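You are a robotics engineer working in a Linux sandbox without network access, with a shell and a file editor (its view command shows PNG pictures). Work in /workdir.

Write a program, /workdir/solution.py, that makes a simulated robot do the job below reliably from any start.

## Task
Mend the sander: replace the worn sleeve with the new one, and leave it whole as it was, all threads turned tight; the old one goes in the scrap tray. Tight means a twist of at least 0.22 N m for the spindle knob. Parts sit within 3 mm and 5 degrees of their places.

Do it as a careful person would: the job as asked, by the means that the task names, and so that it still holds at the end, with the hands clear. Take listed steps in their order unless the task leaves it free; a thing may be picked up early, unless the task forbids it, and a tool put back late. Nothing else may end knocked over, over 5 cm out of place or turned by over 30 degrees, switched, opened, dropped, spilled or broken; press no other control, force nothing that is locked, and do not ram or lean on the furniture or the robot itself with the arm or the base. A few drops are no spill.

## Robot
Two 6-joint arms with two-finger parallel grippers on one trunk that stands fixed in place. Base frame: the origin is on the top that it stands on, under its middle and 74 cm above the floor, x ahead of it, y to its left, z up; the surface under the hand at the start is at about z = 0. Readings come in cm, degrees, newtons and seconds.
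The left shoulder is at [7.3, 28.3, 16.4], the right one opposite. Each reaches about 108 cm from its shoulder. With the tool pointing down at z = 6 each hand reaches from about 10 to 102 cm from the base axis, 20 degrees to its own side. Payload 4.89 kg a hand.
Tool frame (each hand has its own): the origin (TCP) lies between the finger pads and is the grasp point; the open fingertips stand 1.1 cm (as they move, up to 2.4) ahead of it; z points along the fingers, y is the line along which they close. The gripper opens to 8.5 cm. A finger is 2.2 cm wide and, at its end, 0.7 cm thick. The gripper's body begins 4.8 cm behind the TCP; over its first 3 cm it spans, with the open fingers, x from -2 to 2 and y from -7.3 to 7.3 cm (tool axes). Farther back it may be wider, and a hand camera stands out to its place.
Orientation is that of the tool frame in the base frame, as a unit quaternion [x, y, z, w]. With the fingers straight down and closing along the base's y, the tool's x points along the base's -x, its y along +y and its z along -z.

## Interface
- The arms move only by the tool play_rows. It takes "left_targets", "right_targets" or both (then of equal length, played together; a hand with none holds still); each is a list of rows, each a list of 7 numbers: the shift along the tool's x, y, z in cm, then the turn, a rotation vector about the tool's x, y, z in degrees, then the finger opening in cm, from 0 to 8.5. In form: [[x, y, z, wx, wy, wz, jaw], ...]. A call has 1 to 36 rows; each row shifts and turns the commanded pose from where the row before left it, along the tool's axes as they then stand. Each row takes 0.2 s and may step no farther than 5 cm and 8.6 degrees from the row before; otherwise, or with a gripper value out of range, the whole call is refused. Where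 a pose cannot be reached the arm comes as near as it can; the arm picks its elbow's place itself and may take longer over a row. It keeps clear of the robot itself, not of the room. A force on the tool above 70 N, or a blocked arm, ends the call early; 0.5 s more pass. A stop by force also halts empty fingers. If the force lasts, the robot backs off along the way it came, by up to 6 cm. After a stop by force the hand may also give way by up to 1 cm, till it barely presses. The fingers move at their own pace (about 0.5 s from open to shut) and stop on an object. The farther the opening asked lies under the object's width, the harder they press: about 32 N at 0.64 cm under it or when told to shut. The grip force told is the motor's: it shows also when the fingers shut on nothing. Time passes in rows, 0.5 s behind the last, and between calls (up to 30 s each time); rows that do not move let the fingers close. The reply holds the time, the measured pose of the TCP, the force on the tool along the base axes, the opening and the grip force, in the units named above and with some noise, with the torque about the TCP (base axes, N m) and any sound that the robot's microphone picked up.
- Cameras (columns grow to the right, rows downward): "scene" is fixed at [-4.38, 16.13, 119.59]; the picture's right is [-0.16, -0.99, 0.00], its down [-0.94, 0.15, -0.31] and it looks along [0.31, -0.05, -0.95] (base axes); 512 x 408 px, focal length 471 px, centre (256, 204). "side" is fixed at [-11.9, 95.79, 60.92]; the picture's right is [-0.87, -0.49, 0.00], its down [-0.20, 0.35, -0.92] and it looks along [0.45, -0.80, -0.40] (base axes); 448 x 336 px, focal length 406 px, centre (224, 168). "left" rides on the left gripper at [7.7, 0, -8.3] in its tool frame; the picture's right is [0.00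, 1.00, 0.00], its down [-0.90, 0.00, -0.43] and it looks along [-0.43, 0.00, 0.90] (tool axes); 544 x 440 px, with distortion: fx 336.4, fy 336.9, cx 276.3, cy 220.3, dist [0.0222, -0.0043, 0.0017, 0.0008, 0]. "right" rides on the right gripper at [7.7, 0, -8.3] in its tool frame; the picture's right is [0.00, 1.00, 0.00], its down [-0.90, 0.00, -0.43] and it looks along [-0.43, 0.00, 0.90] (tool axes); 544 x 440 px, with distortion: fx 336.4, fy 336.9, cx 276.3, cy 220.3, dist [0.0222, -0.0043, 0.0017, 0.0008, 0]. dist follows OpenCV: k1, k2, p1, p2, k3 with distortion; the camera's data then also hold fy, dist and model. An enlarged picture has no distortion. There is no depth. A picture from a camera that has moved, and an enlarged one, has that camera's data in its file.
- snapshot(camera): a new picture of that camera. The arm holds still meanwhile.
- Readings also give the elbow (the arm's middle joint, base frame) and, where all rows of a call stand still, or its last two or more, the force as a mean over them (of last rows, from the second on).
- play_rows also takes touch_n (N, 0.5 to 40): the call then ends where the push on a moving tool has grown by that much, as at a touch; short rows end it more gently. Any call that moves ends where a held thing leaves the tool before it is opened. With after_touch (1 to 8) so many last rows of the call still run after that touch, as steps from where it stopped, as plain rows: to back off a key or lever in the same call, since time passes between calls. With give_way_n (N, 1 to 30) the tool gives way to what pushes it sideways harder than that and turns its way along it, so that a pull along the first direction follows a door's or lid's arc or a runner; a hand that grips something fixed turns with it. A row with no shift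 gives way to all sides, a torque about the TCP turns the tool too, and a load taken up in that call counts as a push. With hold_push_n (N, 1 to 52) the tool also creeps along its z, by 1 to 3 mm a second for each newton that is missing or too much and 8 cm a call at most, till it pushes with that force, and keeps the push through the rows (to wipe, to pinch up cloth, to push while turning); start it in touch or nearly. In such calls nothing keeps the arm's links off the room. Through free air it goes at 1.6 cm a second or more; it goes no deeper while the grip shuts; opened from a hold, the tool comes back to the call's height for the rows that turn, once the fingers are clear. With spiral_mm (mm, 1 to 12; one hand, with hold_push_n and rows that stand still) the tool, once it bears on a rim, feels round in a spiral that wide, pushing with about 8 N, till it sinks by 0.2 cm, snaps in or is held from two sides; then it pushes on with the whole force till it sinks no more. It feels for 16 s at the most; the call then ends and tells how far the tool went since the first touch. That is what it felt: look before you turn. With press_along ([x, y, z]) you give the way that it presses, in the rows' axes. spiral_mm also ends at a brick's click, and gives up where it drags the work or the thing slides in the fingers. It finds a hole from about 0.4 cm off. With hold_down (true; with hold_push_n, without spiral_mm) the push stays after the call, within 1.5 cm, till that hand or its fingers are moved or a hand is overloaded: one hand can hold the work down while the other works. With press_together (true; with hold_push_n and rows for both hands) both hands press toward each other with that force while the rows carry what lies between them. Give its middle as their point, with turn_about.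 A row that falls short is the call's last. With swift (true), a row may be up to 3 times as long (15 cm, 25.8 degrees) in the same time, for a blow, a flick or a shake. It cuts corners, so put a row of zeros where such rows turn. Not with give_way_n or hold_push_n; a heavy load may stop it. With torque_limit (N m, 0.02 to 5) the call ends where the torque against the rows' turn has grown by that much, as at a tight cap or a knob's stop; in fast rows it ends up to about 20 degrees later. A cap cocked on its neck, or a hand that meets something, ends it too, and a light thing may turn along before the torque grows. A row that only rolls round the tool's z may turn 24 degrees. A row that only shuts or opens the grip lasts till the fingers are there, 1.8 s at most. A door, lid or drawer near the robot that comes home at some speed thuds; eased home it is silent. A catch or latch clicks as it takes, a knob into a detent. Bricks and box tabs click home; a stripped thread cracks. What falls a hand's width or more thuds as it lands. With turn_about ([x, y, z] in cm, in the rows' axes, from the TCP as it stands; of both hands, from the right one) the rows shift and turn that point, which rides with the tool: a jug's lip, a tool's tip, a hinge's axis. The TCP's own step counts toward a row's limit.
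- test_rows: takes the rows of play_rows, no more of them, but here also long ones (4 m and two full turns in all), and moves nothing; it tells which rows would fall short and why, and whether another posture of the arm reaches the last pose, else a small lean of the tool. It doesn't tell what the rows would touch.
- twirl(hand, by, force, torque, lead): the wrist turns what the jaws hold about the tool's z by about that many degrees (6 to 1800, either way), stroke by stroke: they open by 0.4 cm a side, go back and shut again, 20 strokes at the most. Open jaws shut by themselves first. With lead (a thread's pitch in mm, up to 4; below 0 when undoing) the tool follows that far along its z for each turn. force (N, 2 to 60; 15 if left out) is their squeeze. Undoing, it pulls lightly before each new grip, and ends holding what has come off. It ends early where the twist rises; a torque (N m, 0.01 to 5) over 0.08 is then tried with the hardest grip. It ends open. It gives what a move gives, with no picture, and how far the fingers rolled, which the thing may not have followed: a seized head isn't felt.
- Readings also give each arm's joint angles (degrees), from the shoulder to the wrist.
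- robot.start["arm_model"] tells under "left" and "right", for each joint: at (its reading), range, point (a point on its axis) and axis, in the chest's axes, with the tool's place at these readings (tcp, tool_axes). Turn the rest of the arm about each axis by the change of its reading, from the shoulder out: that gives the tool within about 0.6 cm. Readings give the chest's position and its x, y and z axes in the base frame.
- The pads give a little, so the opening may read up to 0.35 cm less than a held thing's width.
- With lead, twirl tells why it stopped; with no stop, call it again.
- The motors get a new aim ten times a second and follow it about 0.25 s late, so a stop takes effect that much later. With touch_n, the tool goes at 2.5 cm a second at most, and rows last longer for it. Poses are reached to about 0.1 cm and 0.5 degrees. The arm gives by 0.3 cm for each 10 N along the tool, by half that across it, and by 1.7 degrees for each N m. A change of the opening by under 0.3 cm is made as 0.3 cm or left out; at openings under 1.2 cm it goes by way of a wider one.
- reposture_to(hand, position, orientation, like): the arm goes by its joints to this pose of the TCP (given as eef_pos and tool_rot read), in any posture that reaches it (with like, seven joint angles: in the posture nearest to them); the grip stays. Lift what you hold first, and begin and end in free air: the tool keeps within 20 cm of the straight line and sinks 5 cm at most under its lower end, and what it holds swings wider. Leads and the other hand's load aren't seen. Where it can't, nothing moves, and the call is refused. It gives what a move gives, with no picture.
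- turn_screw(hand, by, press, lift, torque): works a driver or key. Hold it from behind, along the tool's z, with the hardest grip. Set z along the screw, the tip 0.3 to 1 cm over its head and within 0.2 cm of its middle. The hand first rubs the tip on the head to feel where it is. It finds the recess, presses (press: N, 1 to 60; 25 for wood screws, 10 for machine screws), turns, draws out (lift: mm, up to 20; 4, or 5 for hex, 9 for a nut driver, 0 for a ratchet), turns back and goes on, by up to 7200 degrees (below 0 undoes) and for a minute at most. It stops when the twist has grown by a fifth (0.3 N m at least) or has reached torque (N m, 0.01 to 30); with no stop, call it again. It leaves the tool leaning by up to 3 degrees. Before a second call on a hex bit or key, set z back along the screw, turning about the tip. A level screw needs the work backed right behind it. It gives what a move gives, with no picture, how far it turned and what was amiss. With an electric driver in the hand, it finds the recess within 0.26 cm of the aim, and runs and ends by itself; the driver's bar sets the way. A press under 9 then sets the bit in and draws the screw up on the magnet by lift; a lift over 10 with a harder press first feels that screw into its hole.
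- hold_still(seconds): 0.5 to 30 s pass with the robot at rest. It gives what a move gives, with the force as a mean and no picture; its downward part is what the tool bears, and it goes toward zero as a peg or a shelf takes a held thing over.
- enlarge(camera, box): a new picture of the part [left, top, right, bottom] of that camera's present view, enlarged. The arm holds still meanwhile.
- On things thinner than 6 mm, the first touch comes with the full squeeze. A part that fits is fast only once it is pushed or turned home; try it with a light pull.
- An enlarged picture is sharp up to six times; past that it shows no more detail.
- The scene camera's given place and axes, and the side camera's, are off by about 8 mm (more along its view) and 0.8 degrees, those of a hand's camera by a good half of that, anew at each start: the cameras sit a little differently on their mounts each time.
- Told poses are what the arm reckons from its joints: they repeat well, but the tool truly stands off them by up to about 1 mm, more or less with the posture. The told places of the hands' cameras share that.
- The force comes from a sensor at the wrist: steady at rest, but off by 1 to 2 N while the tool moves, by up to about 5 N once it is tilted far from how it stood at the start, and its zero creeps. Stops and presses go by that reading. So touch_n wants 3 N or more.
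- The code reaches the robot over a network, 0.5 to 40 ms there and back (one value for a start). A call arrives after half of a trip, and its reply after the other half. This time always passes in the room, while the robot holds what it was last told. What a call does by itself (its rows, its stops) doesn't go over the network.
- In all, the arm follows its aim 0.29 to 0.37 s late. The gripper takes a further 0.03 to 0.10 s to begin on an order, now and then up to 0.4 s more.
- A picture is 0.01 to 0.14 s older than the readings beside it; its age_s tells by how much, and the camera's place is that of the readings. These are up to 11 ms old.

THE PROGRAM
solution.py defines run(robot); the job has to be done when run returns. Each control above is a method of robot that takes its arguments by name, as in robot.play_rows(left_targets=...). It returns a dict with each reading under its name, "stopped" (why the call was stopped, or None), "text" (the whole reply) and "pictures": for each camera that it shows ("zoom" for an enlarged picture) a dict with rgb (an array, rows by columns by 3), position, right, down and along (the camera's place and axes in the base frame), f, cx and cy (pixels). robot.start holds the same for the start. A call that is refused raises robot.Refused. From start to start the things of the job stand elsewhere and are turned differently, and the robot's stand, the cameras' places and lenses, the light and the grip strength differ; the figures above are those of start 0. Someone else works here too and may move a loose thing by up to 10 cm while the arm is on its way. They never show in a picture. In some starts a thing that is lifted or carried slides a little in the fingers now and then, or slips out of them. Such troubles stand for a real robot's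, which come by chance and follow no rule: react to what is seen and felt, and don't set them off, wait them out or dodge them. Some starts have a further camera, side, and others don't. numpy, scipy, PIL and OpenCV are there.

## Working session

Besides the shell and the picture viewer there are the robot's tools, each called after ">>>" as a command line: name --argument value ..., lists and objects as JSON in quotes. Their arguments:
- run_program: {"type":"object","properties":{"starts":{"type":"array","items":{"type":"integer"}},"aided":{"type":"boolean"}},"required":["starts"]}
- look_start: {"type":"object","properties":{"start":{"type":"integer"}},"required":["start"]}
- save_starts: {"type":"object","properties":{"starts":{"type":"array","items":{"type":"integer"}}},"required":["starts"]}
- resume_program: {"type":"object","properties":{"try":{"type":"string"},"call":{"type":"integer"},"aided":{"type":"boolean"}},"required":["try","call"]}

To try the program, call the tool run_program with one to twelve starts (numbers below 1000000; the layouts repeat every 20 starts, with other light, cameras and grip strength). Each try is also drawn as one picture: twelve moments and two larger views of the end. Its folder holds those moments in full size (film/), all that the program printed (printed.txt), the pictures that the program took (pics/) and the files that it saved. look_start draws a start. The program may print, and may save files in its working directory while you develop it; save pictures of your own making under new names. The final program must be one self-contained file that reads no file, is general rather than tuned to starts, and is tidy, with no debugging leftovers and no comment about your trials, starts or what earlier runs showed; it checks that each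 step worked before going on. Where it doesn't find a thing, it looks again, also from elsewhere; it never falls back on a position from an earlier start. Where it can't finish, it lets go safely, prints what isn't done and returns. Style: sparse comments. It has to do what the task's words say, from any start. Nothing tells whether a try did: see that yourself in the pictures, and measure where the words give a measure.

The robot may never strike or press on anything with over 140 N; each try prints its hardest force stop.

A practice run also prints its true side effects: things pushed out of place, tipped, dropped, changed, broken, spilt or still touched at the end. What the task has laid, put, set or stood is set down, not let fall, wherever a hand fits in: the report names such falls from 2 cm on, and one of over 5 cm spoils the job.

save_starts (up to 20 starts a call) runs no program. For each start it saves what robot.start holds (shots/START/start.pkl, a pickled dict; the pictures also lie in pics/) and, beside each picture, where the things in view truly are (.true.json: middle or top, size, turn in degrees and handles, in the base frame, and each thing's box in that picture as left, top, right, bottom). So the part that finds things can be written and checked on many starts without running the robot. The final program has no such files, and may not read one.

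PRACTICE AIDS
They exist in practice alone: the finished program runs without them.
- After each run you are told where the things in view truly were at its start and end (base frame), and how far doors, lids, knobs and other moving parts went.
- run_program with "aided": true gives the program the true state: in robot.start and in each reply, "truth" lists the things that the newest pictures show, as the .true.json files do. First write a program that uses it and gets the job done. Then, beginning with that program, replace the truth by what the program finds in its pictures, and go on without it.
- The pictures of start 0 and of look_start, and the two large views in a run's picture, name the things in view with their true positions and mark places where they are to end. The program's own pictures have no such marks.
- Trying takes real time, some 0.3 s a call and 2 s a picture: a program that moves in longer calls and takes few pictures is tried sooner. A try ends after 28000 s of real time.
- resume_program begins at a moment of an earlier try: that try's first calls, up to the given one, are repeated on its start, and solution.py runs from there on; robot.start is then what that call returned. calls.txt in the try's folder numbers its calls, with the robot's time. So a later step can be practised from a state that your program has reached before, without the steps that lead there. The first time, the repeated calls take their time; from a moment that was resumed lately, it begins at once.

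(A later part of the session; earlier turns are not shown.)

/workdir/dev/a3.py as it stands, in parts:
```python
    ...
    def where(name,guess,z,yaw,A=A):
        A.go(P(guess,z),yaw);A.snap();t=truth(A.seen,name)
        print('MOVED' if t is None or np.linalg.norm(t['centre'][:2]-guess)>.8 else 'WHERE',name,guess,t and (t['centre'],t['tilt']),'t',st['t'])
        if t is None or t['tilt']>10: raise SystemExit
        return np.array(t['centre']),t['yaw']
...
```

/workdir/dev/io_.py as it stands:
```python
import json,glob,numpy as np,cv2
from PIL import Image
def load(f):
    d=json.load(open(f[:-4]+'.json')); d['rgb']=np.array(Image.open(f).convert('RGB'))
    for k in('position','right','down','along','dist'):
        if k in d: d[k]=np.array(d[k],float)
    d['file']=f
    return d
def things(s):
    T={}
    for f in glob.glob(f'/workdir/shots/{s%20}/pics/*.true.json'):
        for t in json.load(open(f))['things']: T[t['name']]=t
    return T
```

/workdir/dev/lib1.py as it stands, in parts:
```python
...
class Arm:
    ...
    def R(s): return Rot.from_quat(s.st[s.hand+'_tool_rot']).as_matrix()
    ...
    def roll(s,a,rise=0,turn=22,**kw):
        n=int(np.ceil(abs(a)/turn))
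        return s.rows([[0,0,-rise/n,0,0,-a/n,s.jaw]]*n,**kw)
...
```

View /tmp/m.png

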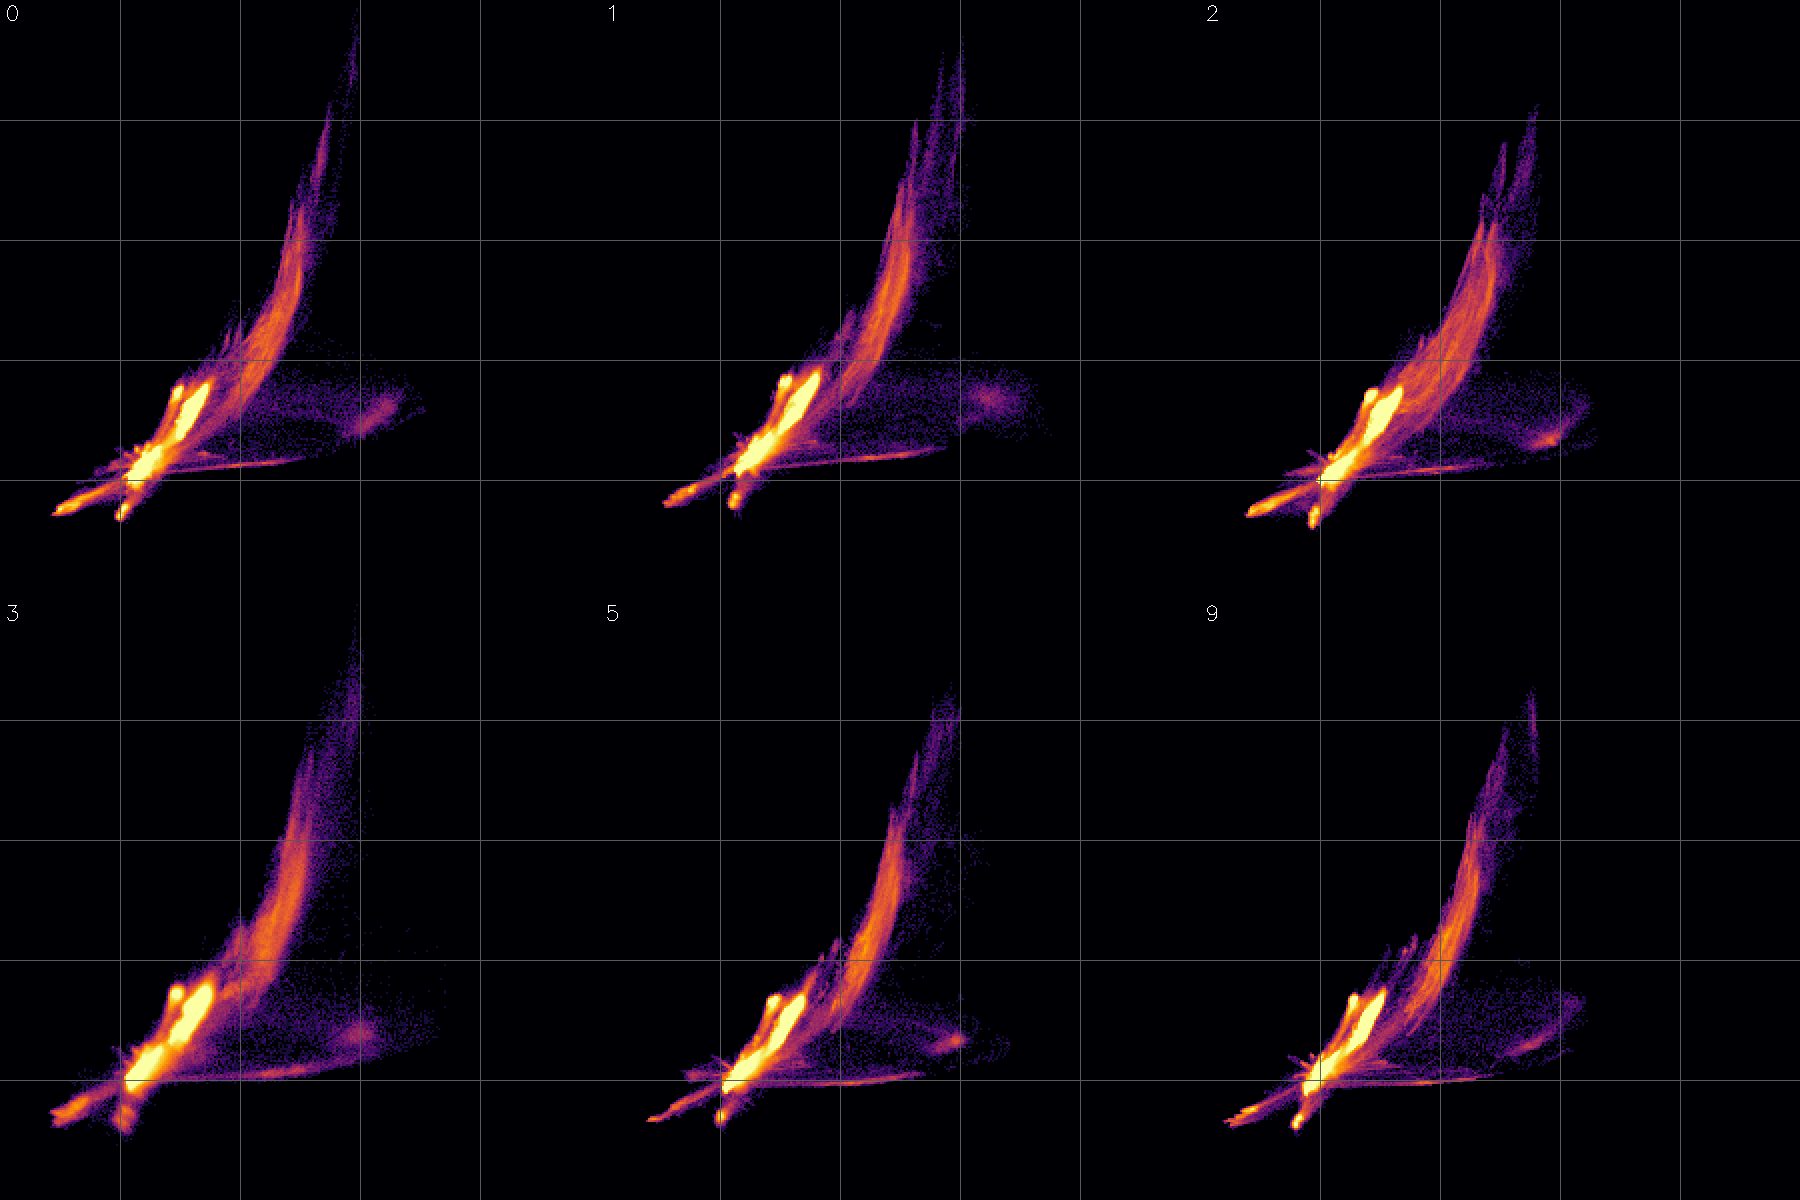

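```bash
cd /workdir; cat > src/10_head.py <<'EOF'
"""Replace the sleeve of a spindle sander. Lengths are in cm, angles in degrees."""
import itertools

import cv2
import numpy as np
from scipy.spatial import ConvexHull
from scipy.spatial.transform import Rotation

UP = np.array([0., 0., 1.])


def rot(axis, angle):
    return Rotation.from_euler(axis, angle, degrees=True).as_matrix()


def turned(vector):
    return Rotation.from_rotvec(vector).as_matrix()


def wrap(angle):
    return (angle + 180) % 360 - 180


def norm(v):
    return np.linalg.norm(v, axis=-1)


def at(xy, z):
    return np.array([xy[0], xy[1], z], float)


def ramp(x, low, high):
    return np.clip((x - low) / (high - low), 0, 1)


class Pose:
    def __init__(self, p=(0, 0, 0), R=np.eye(3)):
        self.p, self.R = np.array(p, float), np.array(R, float)

    def __call__(self, points):
        return np.asarray(points, float) @ self.R.T + self.p

    def __matmul__(self, other):
        return Pose(self(other.p), self.R @ other.R)

    @property
    def inv(self):
        return Pose(-self.p @ self.R, self.R.T)

    @property
    def yaw(self):
        return np.degrees(np.arctan2(-self.R[0, 1], self.R[1, 1]))

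    @property
    def tilt(self):
        return np.degrees(np.arccos(np.clip(self.R[2, 2], -1, 1)))
EOF
cat > src/20_shapes.py <<'EOF'


# ---------------------------------------------------------------- shapes

def block(xs, ys, zs):
    return np.array(list(itertools.product(xs, ys, zs)), float)


def circle(r, z, x=0., y=0., n=36):
    a = np.linspace(0, 2 * np.pi, n, endpoint=False)
    return np.c_[x + r * np.cos(a), y + r * np.sin(a), np.full(n, z)]


def cylinder(r, low, high):
    return np.r_[circle(r, low), circle(r, high)]


def rectangle(xs, ys, z):
    return block(xs, ys, [z])[[0, 2, 3, 1]]


class Solid:
    """A convex piece of a part."""

    def __init__(self, points):
        self.points = points
        self.faces = np.unique(ConvexHull(points).equations.round(6), axis=0)

    def crossed(self, points, eye, behind):
        """Which sight lines pass through the piece, before the points or (behind) anywhere."""
        gap = points @ self.faces[:, :3].T + self.faces[:, 3] + .02
        rate = (eye - points) @ self.faces[:, :3].T
        t = -gap / np.where(np.abs(rate) < 1e-9, 1e-9, rate)
        enter = np.where(rate < 0, t, -9 if behind else 0).max(1)
        return np.where(rate >= 0, t, 1).min(1) > np.maximum(enter, -9 if behind else 0)


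class Mark:
    """A closed edge on a face: the tone rises inward (sign 1), outward (-1) or either way (0)."""

    def __init__(self, points, tone, sign, facing=1):
        self.points, self.tone, self.sign, self.facing = points, tone, sign, facing


class Shape:
    def __init__(self, tone, solids, marks=(), outline=True):
        self.tone, self.marks, self.outline = tone, marks, outline
        self.solids = [Solid(points) for points in solids]
EOF
cat > src/30_vision.py <<'EOF'


# ---------------------------------------------------------------- vision

BENCH_CHROMA = np.array([.22, .27])


def chroma(rgb):
    log = np.log(cv2.GaussianBlur(rgb, (0, 0), .7) + 4)
    return log[..., 0] - log[..., 1], log[..., 1] - log[..., 2]


def colour_cast(rgb):
    """The camera's cast, from the brown of the bench."""
    x, y = chroma(rgb.astype(np.float32))
    brown = (x > .12) & (x < .6) & (y > .15) & (y < .6) & (y - x < .11) & (x - y < .15)
    if brown.mean() < .05:
        return np.zeros(2)
    return np.array([np.median(x[brown]), np.median(y[brown])]) - BENCH_CHROMA


def finger_blocks(opening):
    half, tip = opening / 2, 2.45 - 1.25 * (opening / 8.5) ** 2.4
    pad = block([-1.2, 1.2], [half - .08, half + .85], [tip, tip - 4.2])
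    link = np.r_[block([-1.5, 1.5], [half + .3, half + 1.5], [tip - 1.2]),
                 block([-2.2, 2.2], [half, half + 3.6], [tip - 4]),
                 block([-2.2, 2.2], [half * .5, 7.5], [-5.5])]
    return [b * [1, side, 1] for b in (pad, link) for side in (1, -1)]


class View:
    """A hand camera's picture, with the camera's true mount and cast allowed for."""

    def __init__(self, picture, camera, tool, opening):
        self.camera, self.tool, self.opening = camera, tool, opening
        axes = np.c_[picture['right'], picture['down'], picture['along']]
        self.told = Pose(picture['position'], Rotation.from_matrix(axes).as_matrix())
        self.f = float(picture['f'])
        self.centre = np.array([picture['cx'], picture['cy']]) - .5
        rgb = picture['rgb']
        if picture.get('dist') is not None:
            given, plain = (np.array([[self.f, 0, self.centre[0]], [0, fy, self.centre[1]], [0, 0, 1]])
                            for fy in (picture['fy'], self.f))
            maps = cv2.initUndistortRectifyMap(given, np.array(picture['dist'], float), None, plain,
                                               rgb.shape[1::-1], cv2.CV_32FC1)
            rgb = cv2.remap(rgb, *maps, cv2.INTER_CUBIC, borderMode=cv2.BORDER_REPLICATE)
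        self.rgb = rgb.astype(np.float32)
        self.size = np.array(rgb.shape[1::-1])
        x, y = chroma(self.rgb)
        x, y = x - float(camera.cast[0]), y - float(camera.cast[1])
        light = np.log(self.rgb.mean(2) + 8)
        grey = ramp(x + y, .32, .16)
        self.tones = {
            'light': light,
            'grey': grey,
            'black': grey * ramp(light, 4.95, 4.6),
            'orange': ramp(x + y, .66, .86) * ramp(x, .28, .38) * ramp(x - y, .3, .15),
            'red': ramp(x - y, .1, .4) * ramp(x + y, .1, .3),
            'brass': ramp(y - x, .12, .4) * ramp(x, .5, .4),
            'bench': ramp(x + y, .16, .3) * ramp(x + y, .9, .74) * ramp(np.abs(y - x - .04), .2, .12),
        }
        self.clear = np.ones(light.shape, np.uint8)
        for points in finger_blocks(opening):
            self.paint(self.clear, tool(points), 0)

    @property
    def eye(self):
        return self.told @ self.camera.mount

    def project(self, points):
        q = self.eye.inv(points)
        return self.f * q[..., :2] / np.maximum(q[..., 2:], .5) + self.centre

    def on_level(self, pixel, z):
        ray = self.eye.R @ np.r_[(pixel - self.centre) / self.f, 1]
        return self.eye.p + ray * (z - self.eye.p[2]) / min(ray[2], -.05)

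    def paint(self, image, points, value):
        hull = cv2.convexHull(np.clip(self.project(points) * 8, -1e5, 1e5).round().astype(np.int32))
        cv2.fillConvexPoly(image, hull, value, shift=3)

    def sees(self, pixels, margin=2):
        inside = ((pixels >= margin) & (pixels < self.size - 1 - margin)).all(-1)
        u, v = np.moveaxis(np.clip(pixels, 0, self.size - 1).round().astype(int), -1, 0)
        return inside & (self.clear[v, u] > 0)

    def sample(self, image, pixels):
        return cv2.remap(image, pixels.astype(np.float32), None, cv2.INTER_LINEAR,
                         borderMode=cv2.BORDER_REPLICATE)


class Camera:
    def __init__(self, rgb):
        self.mount, self.cast = Pose(), colour_cast(rgb)


def along_loop(view, pose, loop):
    """Points a few pixels apart on a closed convex edge, with their outward normals in the picture."""
    pixels = view.project(pose(loop))
    sides = np.roll(pixels, -1, 0) - pixels
    lengths = np.minimum(norm(sides), 900) + 1e-6
    ends = np.cumsum(lengths)
    s = (np.arange(max(12, int(ends[-1] / 4))) + .5)
    s *= ends[-1] / len(s)
    i = np.searchsorted(ends, s)
    points = loop[i] + (np.roll(loop, -1, 0) - loop)[i] * (1 - (ends[i] - s) / lengths[i])[:, None]
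    normals = sides[i] @ [[0, -1], [1, 0]] / (norm(sides[i])[:, None] + 1e-9)
    return points, normals * np.sign(np.sum(pixels[:, 0] * sides[:, 1] - pixels[:, 1] * sides[:, 0]))


def expected_edges(view, shape, pose):
    eye = pose.inv(view.eye.p)
    edges = []
    for solid in shape.solids if shape.outline else ():
        hull = cv2.convexHull(view.project(pose(solid.points)).astype(np.float32), returnPoints=False)
        edges.append((solid.points[hull[:, 0]], shape.tone, 1, True))
    for mark in shape.marks:
        if (eye[2] - mark.points[0, 2]) * mark.facing > .3 * norm(eye - mark.points[0]):
            edges.append((mark.points, mark.tone, mark.sign, False))
    for loop, tone, sign, outline in edges:
        if len(loop) < 3:
            continue
        points, normals = along_loop(view, pose, loop)
        keep = view.sees(view.project(pose(points)))
        for solid in shape.solids:
            keep &= ~solid.crossed(points, eye, outline)
        if keep.any():
            yield pose(points[keep]), normals[keep], tone, sign


def find_edges(view, points, normals, tone, sign, reach):
    """For each point, how far along its normal the edge lies (pixels), and how clear it is."""
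    steps = np.arange(-reach - 3, reach + 3.1, .5)
    pixels = view.project(points)[:, None] + steps[:, None] * normals[:, None]
    level = view.sample(view.tones[tone], pixels)
    step = (level[:, :-8] + level[:, 2:-6] - level[:, 6:-2] - level[:, 8:]) / 2
    step = (step * sign if sign else np.abs(step)) * view.sees(pixels[:, 4:-4], 0)
    rows = np.arange(len(points))
    score = step
    if reach <= 3:
        colour = view.sample(view.rgb, pixels)
        score = norm(colour[:, 3:-5] - colour[:, 5:-3]) * (step > .25 * step.max(1, keepdims=True))
    best = 2 + np.argmax((score * np.exp(-.5 * (steps[4:-4] / reach) ** 2))[:, 2:-2], 1)
    a, b, c = (score[rows, best + k] for k in (-1, 0, 1))
    shift = np.clip((c - a) / np.maximum(2 * (2 * b - a - c), 1e-6), -.5, .5)
    strength = np.max([step[rows, best + k] for k in (-2, 0, 2)], 0)
    return steps[best + 4] + .5 * shift, ramp(strength, .04, .25)


def fit(views, shapes, pose, slack, reaches=(12, 8, 5, 3, 2, 2), axes=np.eye(3), mount_slack=(0,) * 6):
    """Move the shapes till their edges lie on those in the views; also the camera, given mount_slack.

    slack: the likely error of the pose along and about the axes. Gives the pose and the share of edges met.
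    """
    spread = np.r_[slack, mount_slack] * np.tile(np.repeat([1, np.pi / 180], 3), 2)
    x, support = np.zeros(12), 0.
    camera = views[0].camera
    for reach in reaches:
        found = []
        for view, shape in itertools.product(views, shapes):
            eye = view.eye
            for points, normals, tone, sign in expected_edges(view, shape, pose):
                off, weight = find_edges(view, points, normals, tone, sign, reach)
                q = eye.inv(points)
                g = np.c_[normals, -np.sum(normals * q[:, :2], 1) / q[:, 2]] * view.f / q[:, 2:]
                world = g @ eye.R.T
                found.append(np.c_[world @ axes, np.cross(points - pose.p, world) @ axes,
                                   -g, -np.cross(q, g), off, weight])
        found = np.concatenate(found) if found else np.zeros((0, 14))
        if len(found) < 10:
            return pose, 0.
        J, off, weight = found[:, :12] * spread, found[:, 12], found[:, 13]
        d = np.zeros(12)
        for scale in np.geomspace(reach, max(.4, reach / 8), 6):
            w = weight / (1 + ((off - J @ d) / scale) ** 2) ** 2 / (9 * scale ** 2)
            d = np.linalg.solve(J.T * w @ J + np.eye(12), J.T @ (w * off) - x)
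        support = np.mean(weight * (np.abs(off - J @ d) < 1.2))
        x, d = x + d, d * spread
        pose = Pose(pose.p + axes @ d[:3], turned(axes @ d[3:6]) @ pose.R)
        camera.mount = camera.mount @ Pose(d[6:9], turned(d[9:]))
    return pose, support
EOF
cat > dev/dbg.py <<'EOF'
import sys,glob; sys.path.insert(0,'/workdir/dev')
from io_ import *
for f in sorted(glob.glob('/workdir/src/[1-4]*.py')): exec(compile(open(f).read(),f,'exec'))
CAM_IN_TOOL=Pose([7.7,0,-8.3],Rotation.from_matrix(np.c_[[0,1,0],[-.903,0,-.4296],[-.4296,0,.903]]).as_matrix())
def view(f,cam,opening=8.5):
    p=load(f)
    told=Pose(p['position'],Rotation.from_matrix(np.c_[p['right'],p['down'],p['along']]).as_matrix())
    v=View(p,cam,told@CAM_IN_TOOL.inv,opening); v.file=f; return v
def overlay(v,shapes,pose,crop=None,scale=2,clear=False):
    im=cv2.resize(np.clip(v.rgb,0,255).astype(np.uint8),None,fx=scale,fy=scale,interpolation=cv2.INTER_CUBIC)
    if clear:
        c=cv2.resize(v.clear,None,fx=scale,fy=scale,interpolation=cv2.INTER_NEAREST)
        cs,_=cv2.findContours(c,cv2.RETR_LIST,cv2.CHAIN_APPROX_NONE);cv2.drawContours(im,cs,-1,(0,255,255),1)
    allp=[]
    for s in shapes:
        for P,N,t,sg in expected_edges(v,s,pose):
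            uv=v.project(P);allp.append(uv)
            off,w=find_edges(v,P,N,t,sg,3)
            for (a,b),o,ww in zip(uv,off,w):
                cv2.circle(im,(int((a+.5)*scale-.5+.5),int((b+.5)*scale-.5+.5)),1 if scale>1.5 else 0,(0,255,0) if abs(o)<1.2 and ww>.5 else (0,80,255),-1)
    if crop and allp:
        a=np.concatenate(allp);m=((a.min(0)+a.max(0))/2*scale).astype(int)
        x0=int(np.clip(m[0]-crop//2,0,max(0,im.shape[1]-crop)));y0=int(np.clip(m[1]-crop//2,0,max(0,im.shape[0]-crop)))
        im=im[y0:y0+crop,x0:x0+crop]
    return im
def sheet(ims,cols,out='/tmp/m.png',labels=None):
    h=max(i.shape[0] for i in ims);w=max(i.shape[1] for i in ims)
    M=np.zeros((h*((len(ims)+cols-1)//cols),w*min(cols,len(ims)),3),np.uint8)
    for k,i in enumerate(ims):
        M[k//cols*h:k//cols*h+i.shape[0],k%cols*w:k%cols*w+i.shape[1]]=i
        if labels: cv2.putText(M,str(labels[k]),(k%cols*w+3,k//cols*h+14),0,.45,(255,255,0))
    Image.fromarray(M).save(out)
def pics(run,kind='*'): return sorted(glob.glob(f'/workdir/runs/{run}/pics/*_{kind}.png'))
np.set_printoptions(precision=3,suppress=True,linewidth=170)
EOF
cat > /tmp/t1.py <<'EOF'
exec(open('/workdir/dev/dbg.py').read())
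s=1
F=pics(f'011_start{s}','right');cam=Camera(load(F[1])['rgb']);print(cam.cast)
c=things(s)['worn sleeve']['centre']
V=[view(f,cam) for f in F[3:7]]
for v in V[1:2]:
    for uv in [(149,7),(389,8),(361,207),(183,207)]: print(v.on_level(np.array(uv,float),11.2)-c)
print(c)
T=Shape('grey',[],[Mark(rectangle([-11,11],[-11,11],11.2),'grey',1)])
sheet([overlay(v,[T],Pose(at(c,0)),scale=1.5,clear=True) for v in V],2)
EOF
python3 /tmp/t1.py
```

```text
[0.132 0.087]
[-10.475 -12.458  -4.   ]
[-10.423  11.248  -4.   ]
[10.969 10.818 -4.   ]
[ 10.967 -11.613  -4.   ]
[28.2, -4.0, 15.2]
```

View /tmp/m.png

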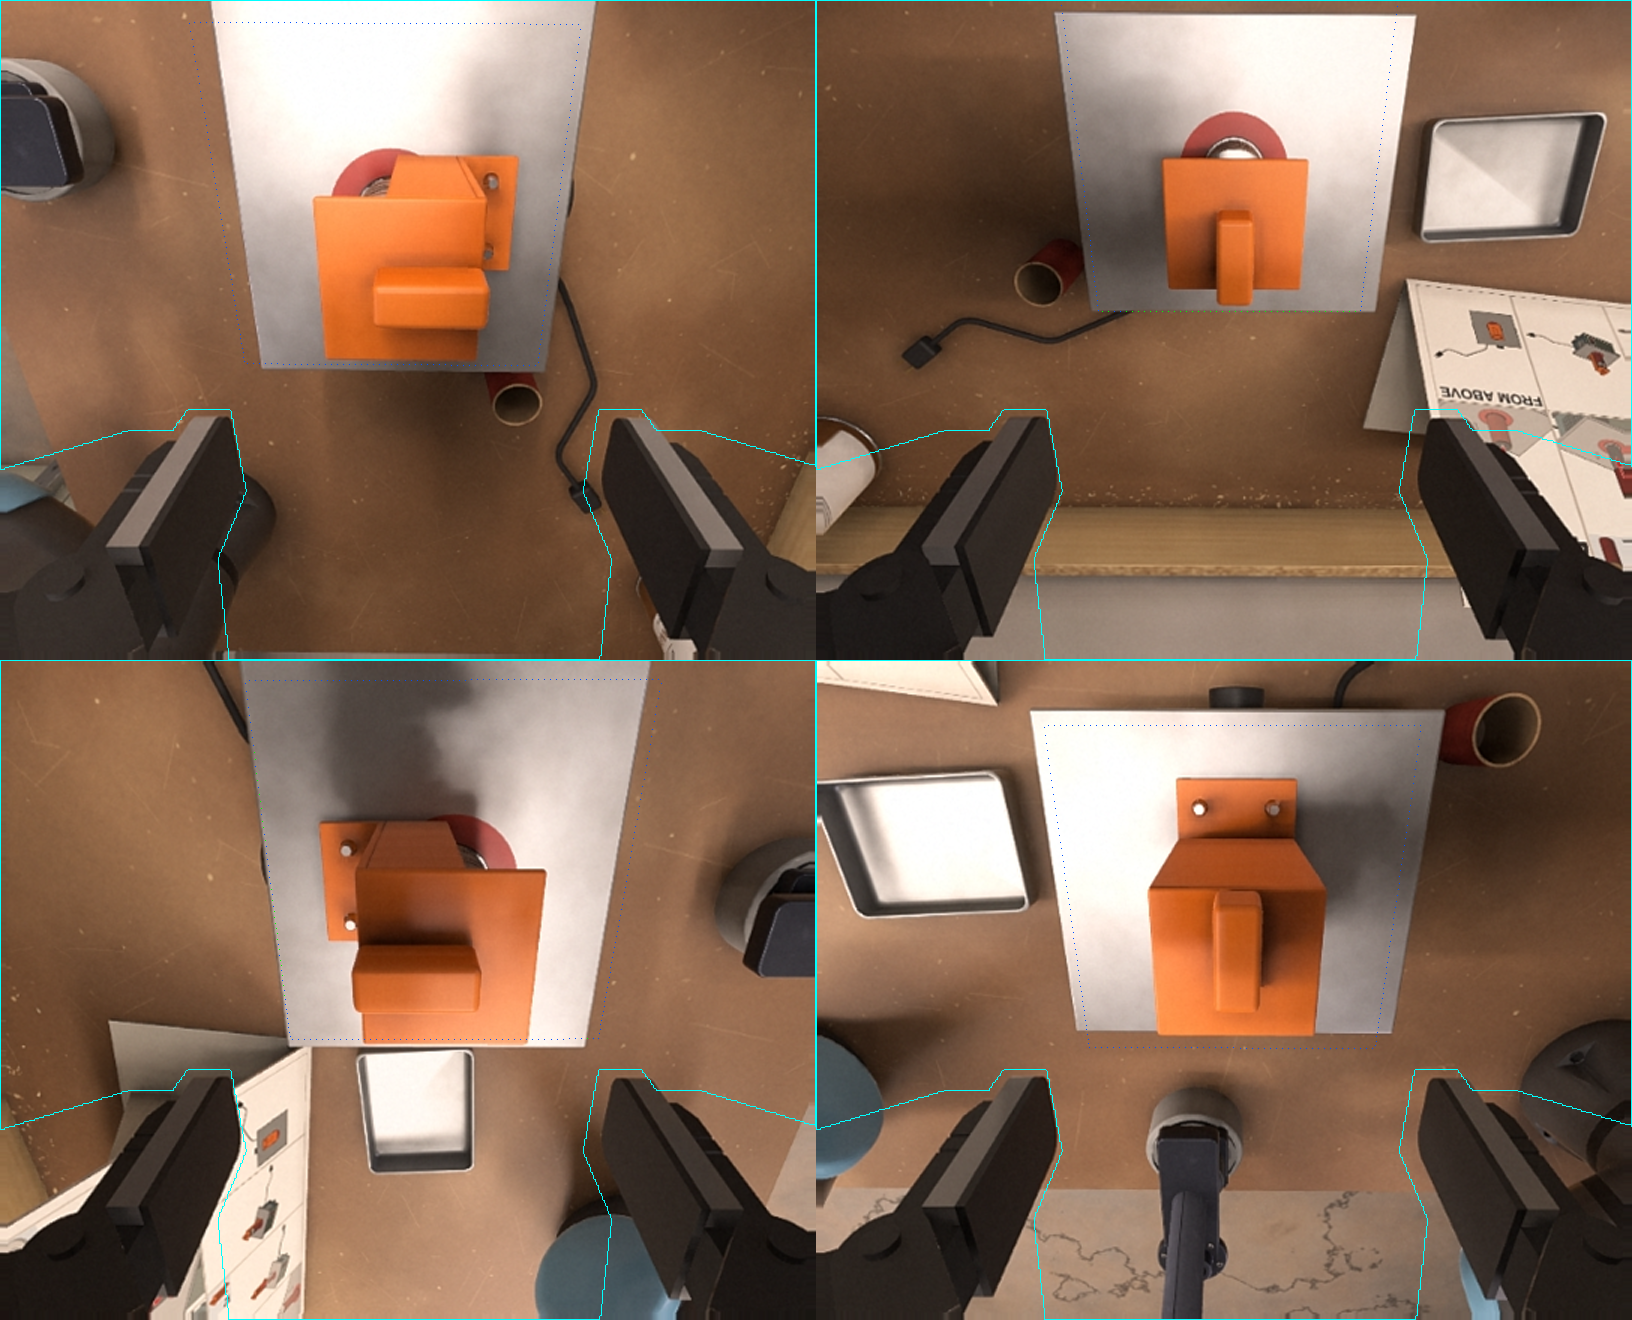

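```bash
cd /workdir; cat > dev/geo.py <<'EOF'
exec(open('/workdir/dev/dbg.py').read())
from scipy.spatial import cKDTree
def targets(v,shapes,pose,reach):
    out=[]
    for s in shapes:
        for P,N,t,sg in expected_edges(v,s,pose):
            off,w=find_edges(v,P,N,t,sg,reach); out.append(np.c_[v.project(P),N,off,w])
    return np.concatenate(out) if out else np.zeros((0,6))
def shift(v,shapes,pose,T):
    E=[(v.project(P),N) for s in shapes for P,N,_,_ in expected_edges(v,s,pose)]
    if not E or not len(T): return np.zeros(len(T))
    uv=np.concatenate([e[0] for e in E]);N=np.concatenate([e[1] for e in E])
    d,i=cKDTree(np.c_[uv,N*8]).query(np.c_[T[:,:2],T[:,2:4]*8])
    n=(N[i]+T[:,2:4])/2
    return np.where(d<5,np.sum((uv[i]-T[:,:2])*n,1),0)
def solve(groups,make,g0,gs,reaches=(12,8,5,3,3,2,2),ps=(.1,.1,0,0,0,.3),ms=(.5,.5,.5,.6,.6,.6)):
    """groups: list of dict(cam, pose, items=[(view,key)]); make(g)-> dict key->shapes"""
    names=list(g0);g=dict(g0);gs=np.array([gs.get(k,gs['*']) for k in names])
    loc=np.r_[ps,ms]*np.tile(np.repeat([1,np.pi/180],3),2)
    sp=np.r_[gs,np.tile(loc,len(groups))];x=np.zeros(len(sp))
    for reach in reaches:
        S=make(g);Sk=[make({**g,k:g[k]+.01}) if s>0 else None for k,s in zip(names,gs)]
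        rows=[]
        for gi,G in enumerate(groups):
            for v,key in G['items']:
                T=[];JJ=[]
                for s in S[key]:
                    for P,N,t,sg in expected_edges(v,s,G['pose']):
                        off,w=find_edges(v,P,N,t,sg,reach);T.append(np.c_[v.project(P),N,off,w])
                        eye=v.eye;q=eye.inv(P);gg=np.c_[N,-np.sum(N*q[:,:2],1)/q[:,2]]*v.f/q[:,2:];W=gg@eye.R.T
                        JJ.append(np.c_[W,np.cross(P-G['pose'].p,W),-gg,-np.cross(q,gg)])
                if not T: continue
                T=np.concatenate(T);J=np.zeros((len(T),len(sp)));J[:,len(gs)+12*gi:][:,:12]=np.concatenate(JJ)
                for k,s in enumerate(Sk):
                    if s: J[:,k]=shift(v,s[key],G['pose'],T)/.01
                rows.append(np.c_[J*sp,T[:,4:]])
        A=np.concatenate(rows);J,off,wt=A[:,:-2],A[:,-2],A[:,-1];d=np.zeros(len(sp))
        for sc in np.geomspace(reach,max(.4,reach/8),6):
            w=wt/(1+((off-J@d)/sc)**2)**2/(9*sc**2);d=np.linalg.solve(J.T*w@J+np.eye(len(sp)),J.T@(w*off)-x)
        x+=d;r=off-J@d;d=d*sp
        for k,n in enumerate(names): g[n]+=d[k]
        for gi,G in enumerate(groups):
            e=d[len(gs)+12*gi:][:12];G['pose']=Pose(G['pose'].p+e[:3],turned(e[3:6])@G['pose'].R);G['cam'].mount=G['cam'].mount@Pose(e[6:9],turned(e[9:]))
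    print('support %.2f medres %.2f'%(np.mean(wt*(np.abs(r)<1.2)),np.median(np.abs(r[wt>.5]))),{k:round(float(v),3) for k,v in g.items()})
    return g
def showcam(c): return np.r_[c.mount.p,Rotation.from_matrix(c.mount.R).as_rotvec(degrees=True)]
EOF
cat > /tmp/t2.py <<'EOF'
exec(open('/workdir/dev/geo.py').read())
groups=[]
for s in (1,2,3,5,9):
    F=pics(f'011_start{s}','right');cam=Camera(load(F[1])['rgb']);Z=pics(f'011_start{s}','zoom')
    c=things(s)['worn sleeve']['centre']
    it=[(view(f,cam),'t') for f in F[1:9]]+[(view(f,cam),'k') for f in F[13:17]+Z[:4]]
    groups.append(dict(cam=cam,pose=Pose(at(c,0)),items=it,c=c))
def make(g):
    T=Shape('grey',[],[Mark(rectangle([g['x0'],g['x1']],[g['y0'],g['y1']],11.2),'grey',1)])
    K=Shape('grey',[cylinder(2.3,11.2,19.4),cylinder(1.7,20.4,22.7)],[Mark(circle(g['ring'],g['ringz']),'red',1),Mark(circle(g['bo'],g['bz']),'brass',1)],outline=False)
    return {'t':[T],'k':[T,K]}
g=solve(groups,lambda g:{k:v[:1] for k,v in make(g).items()},dict(x0=-10,x1=11.5,y0=-12,y1=12,ring=4,ringz=11.2,bo=.65,bz=22.8),{'*':.5},reaches=(24,16,12,8,5,3,2))
g=solve(groups,make,g,{'*':.5},reaches=(12,8,5,3,2,2))
for G in groups: print(G['pose'].p-at(G['c'],0),round(G['pose'].yaw,2),showcam(G['cam']))
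import pickle;pickle.dump([(G['cam'].mount.p,G['cam'].mount.R,G['pose'].p,G['pose'].R) for G in groups],open('/tmp/cal.pkl','wb'))
G=groups[0];S=make(g)
sheet([overlay(v,S[k],G['pose'],scale=1) for v,k in G['items'][4:]],4)
EOF
time python3 /tmp/t2.py
```

```text
support 0.87 medres 0.28 {'x0': -9.932, 'x1': 11.457, 'y0': -11.917, 'y1': 11.981, 'ring': 4.0, 'ringz': 11.2, 'bo': 0.65, 'bz': 22.8}
support 0.88 medres 0.31 {'x0': -9.96, 'x1': 11.427, 'y0': -11.921, 'y1': 11.983, 'ring': 4.008, 'ringz': 11.307, 'bo': 0.662, 'bz': 22.947}
[-0.028  0.034  0.   ] -0.31 [-0.123  0.139  0.065 -0.325 -0.208 -0.069]
[ 0.077 -0.006  0.   ] -0.05 [ 0.207  0.226  0.204 -0.053  0.472 -0.04 ]
[0.051 0.033 0.   ] -0.12 [-0.655  0.12  -0.304  0.144 -0.281  0.257]
[ 0.037 -0.003  0.   ] 0.01 [ 0.122 -0.313  0.739  0.293  0.254 -0.069]
[ 0.    -0.045  0.   ] -0.31 [-0.163 -0.06  -0.604 -0.287  0.135 -0.277]
real	0m10.777s
user	0m11.986s
sys	0m0.842s
```

View /tmp/m.png

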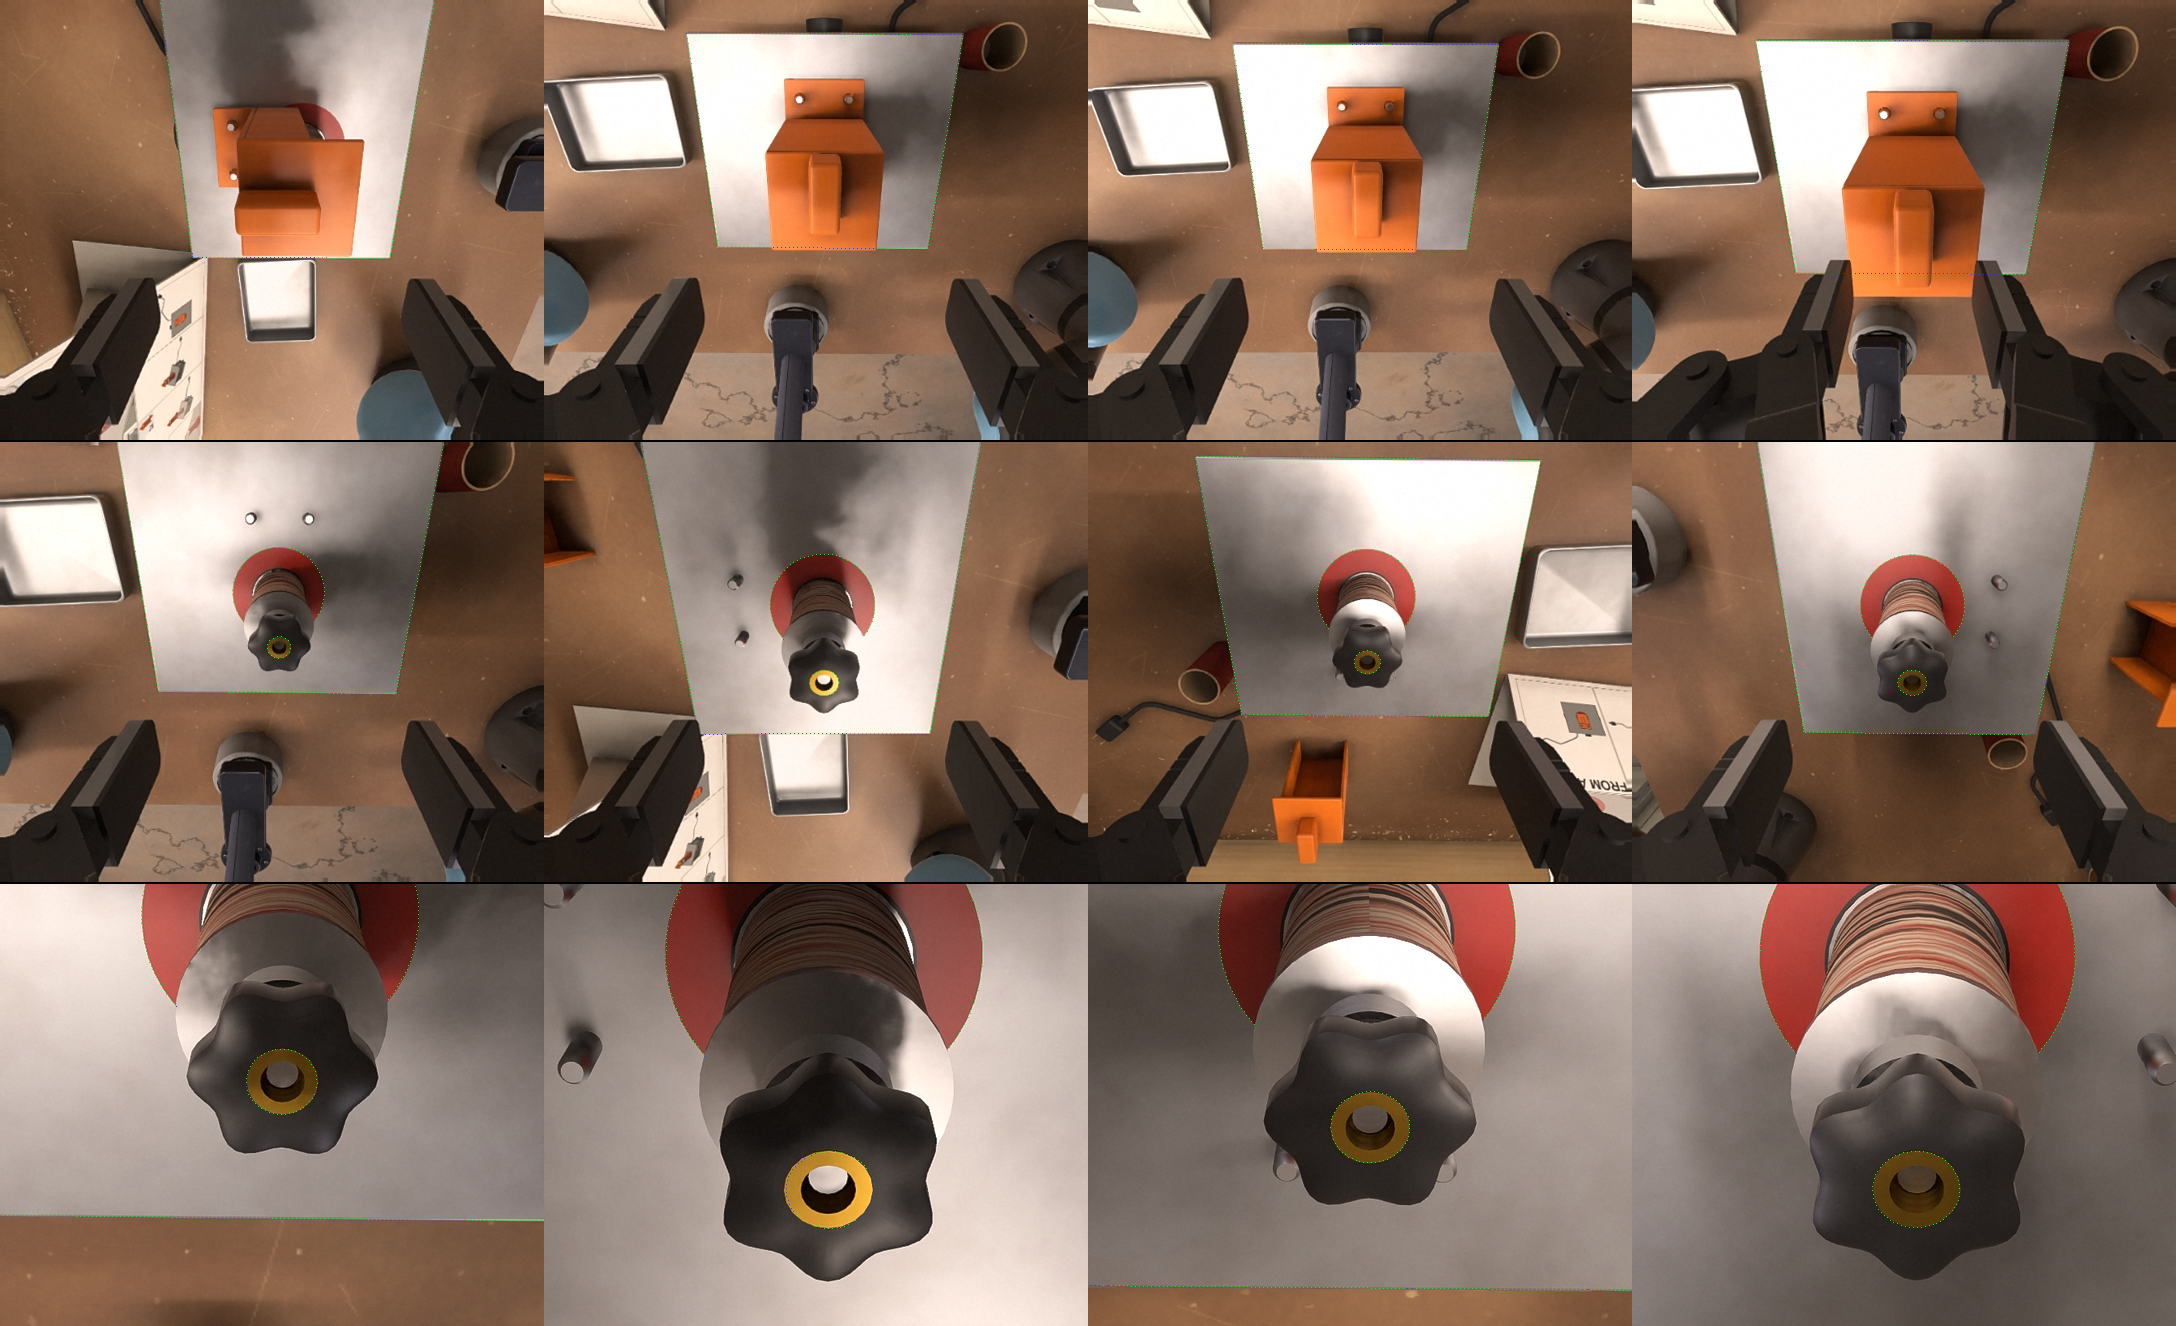

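```bash
cd /workdir; cat > /tmp/t3.py <<'EOF'
exec(open('/workdir/dev/geo.py').read())
import pickle
cal=pickle.load(open('/tmp/cal.pkl','rb'))
groups=[]
for s,k in zip((1,2,3,5,9),cal):
    F=pics(f'011_start{s}','right');cam=Camera(load(F[1])['rgb']);Z=pics(f'011_start{s}','zoom');cam.mount=Pose(k[0],k[1])
    c=things(s)['worn sleeve']['centre']
    it=[(view(f,cam),'t') for f in F[1:8]]+[(view(F[8],cam,4.5),'t'),(view(F[9],cam,1.8),'t')]+[(view(f,cam),'k') for f in F[13:17]+Z[:4]]
    groups.append(dict(cam=cam,pose=Pose(k[2],k[3]),items=it,c=c))
def make(g):
    T=Shape('grey',[],[Mark(rectangle([g['x0'],g['x1']],[-g['y1'],g['y1']],g['tz']),'grey',1)])
    K=Shape('grey',[cylinder(2.3,11.2,19.4),cylinder(1.7,20.4,22.7)],[Mark(circle(g['ring'],11.22),'red',1),Mark(circle(g['bo'],g['bz']),'brass',1)],outline=False)
    w=g['w']
    G=Shape('orange',[block([g['f0'],g['f1']],[-g['fw'],g['fw']],[11.2,g['fz']]),
        block([g['s0'],g['back']],[-w,w],[11.2,g['r0']]),
        block([g['front'],g['back']],[-g['rw'],g['rw']],[g['r0'],g['r1']]),
        block([g['h0'],g['h1']],[-.9,.9],[g['r1'],26.8])],
        [Mark(circle(g['hr'],g['fz'],g['hx'],s*g['hy']),'orange',-1) for s in(1,-1)])
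    return {'t':[T,G],'k':[T,K]}
g=dict(x0=-9.96,x1=11.43,y1=11.95,tz=11.1,ring=4,bo=.66,bz=22.85,w=3.6,f0=4,f1=7.8,fw=3.6,fz=11.6,s0=.5,back=4.4,r0=24.1,r1=24.4,front=-2.4,rw=3.6,h0=0,h1=4.3,hr=.5,hx=6.3,hy=2.2)
if __name__=='__main__':
  g=solve(groups,make,g,{'*':.3,'f0':0,'hr':0,'hx':0,'hy':0},reaches=(8,5,3,2,2))
  for G in groups: print(G['pose'].p-at(G['c'],0),round(G['pose'].yaw,2),showcam(G['cam']))
  pickle.dump([(G['cam'].mount.p,G['cam'].mount.R,G['pose'].p,G['pose'].R) for G in groups],open('/tmp/cal2.pkl','wb'))
  G=groups[0];S=make(g)
  sheet([overlay(v,S[k][1:],G['pose'],scale=3,crop=700) for v,k in [G['items'][i] for i in(1,2,3,4,7,8)]],3)
EOF
time python3 /tmp/t3.py
```

```text
support 0.86 medres 0.35 {'x0': -9.953, 'x1': 11.423, 'y1': 11.952, 'tz': 11.105, 'ring': 4.004, 'bo': 0.661, 'bz': 22.849, 'w': 3.574, 'f0': 4.0, 'f1': 7.805, 'fw': 3.588, 'fz': 11.951, 's0': 0.423, 'back': 4.37, 'r0': 24.048, 'r1': 24.35, 'front': -2.372, 'rw': 3.576, 'h0': 0.184, 'h1': 4.322, 'hr': 0.5, 'hx': 6.3, 'hy': 2.2}
[-0.022  0.04   0.   ] -0.25 [-0.12   0.089  0.175 -0.355 -0.197 -0.105]
[ 0.077 -0.001  0.   ] -0.08 [ 0.197  0.177  0.306 -0.062  0.486 -0.014]
[0.047 0.034 0.   ] -0.14 [-0.667  0.084 -0.189  0.166 -0.26   0.283]
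[ 0.043 -0.002  0.   ] 0.0 [ 0.101 -0.36   0.845  0.277  0.283 -0.049]
[ 0.001 -0.039  0.   ] -0.13 [-0.189 -0.098 -0.506 -0.284  0.211 -0.434]
real	0m21.668s
user	0m21.922s
sys	0m0.914s
```

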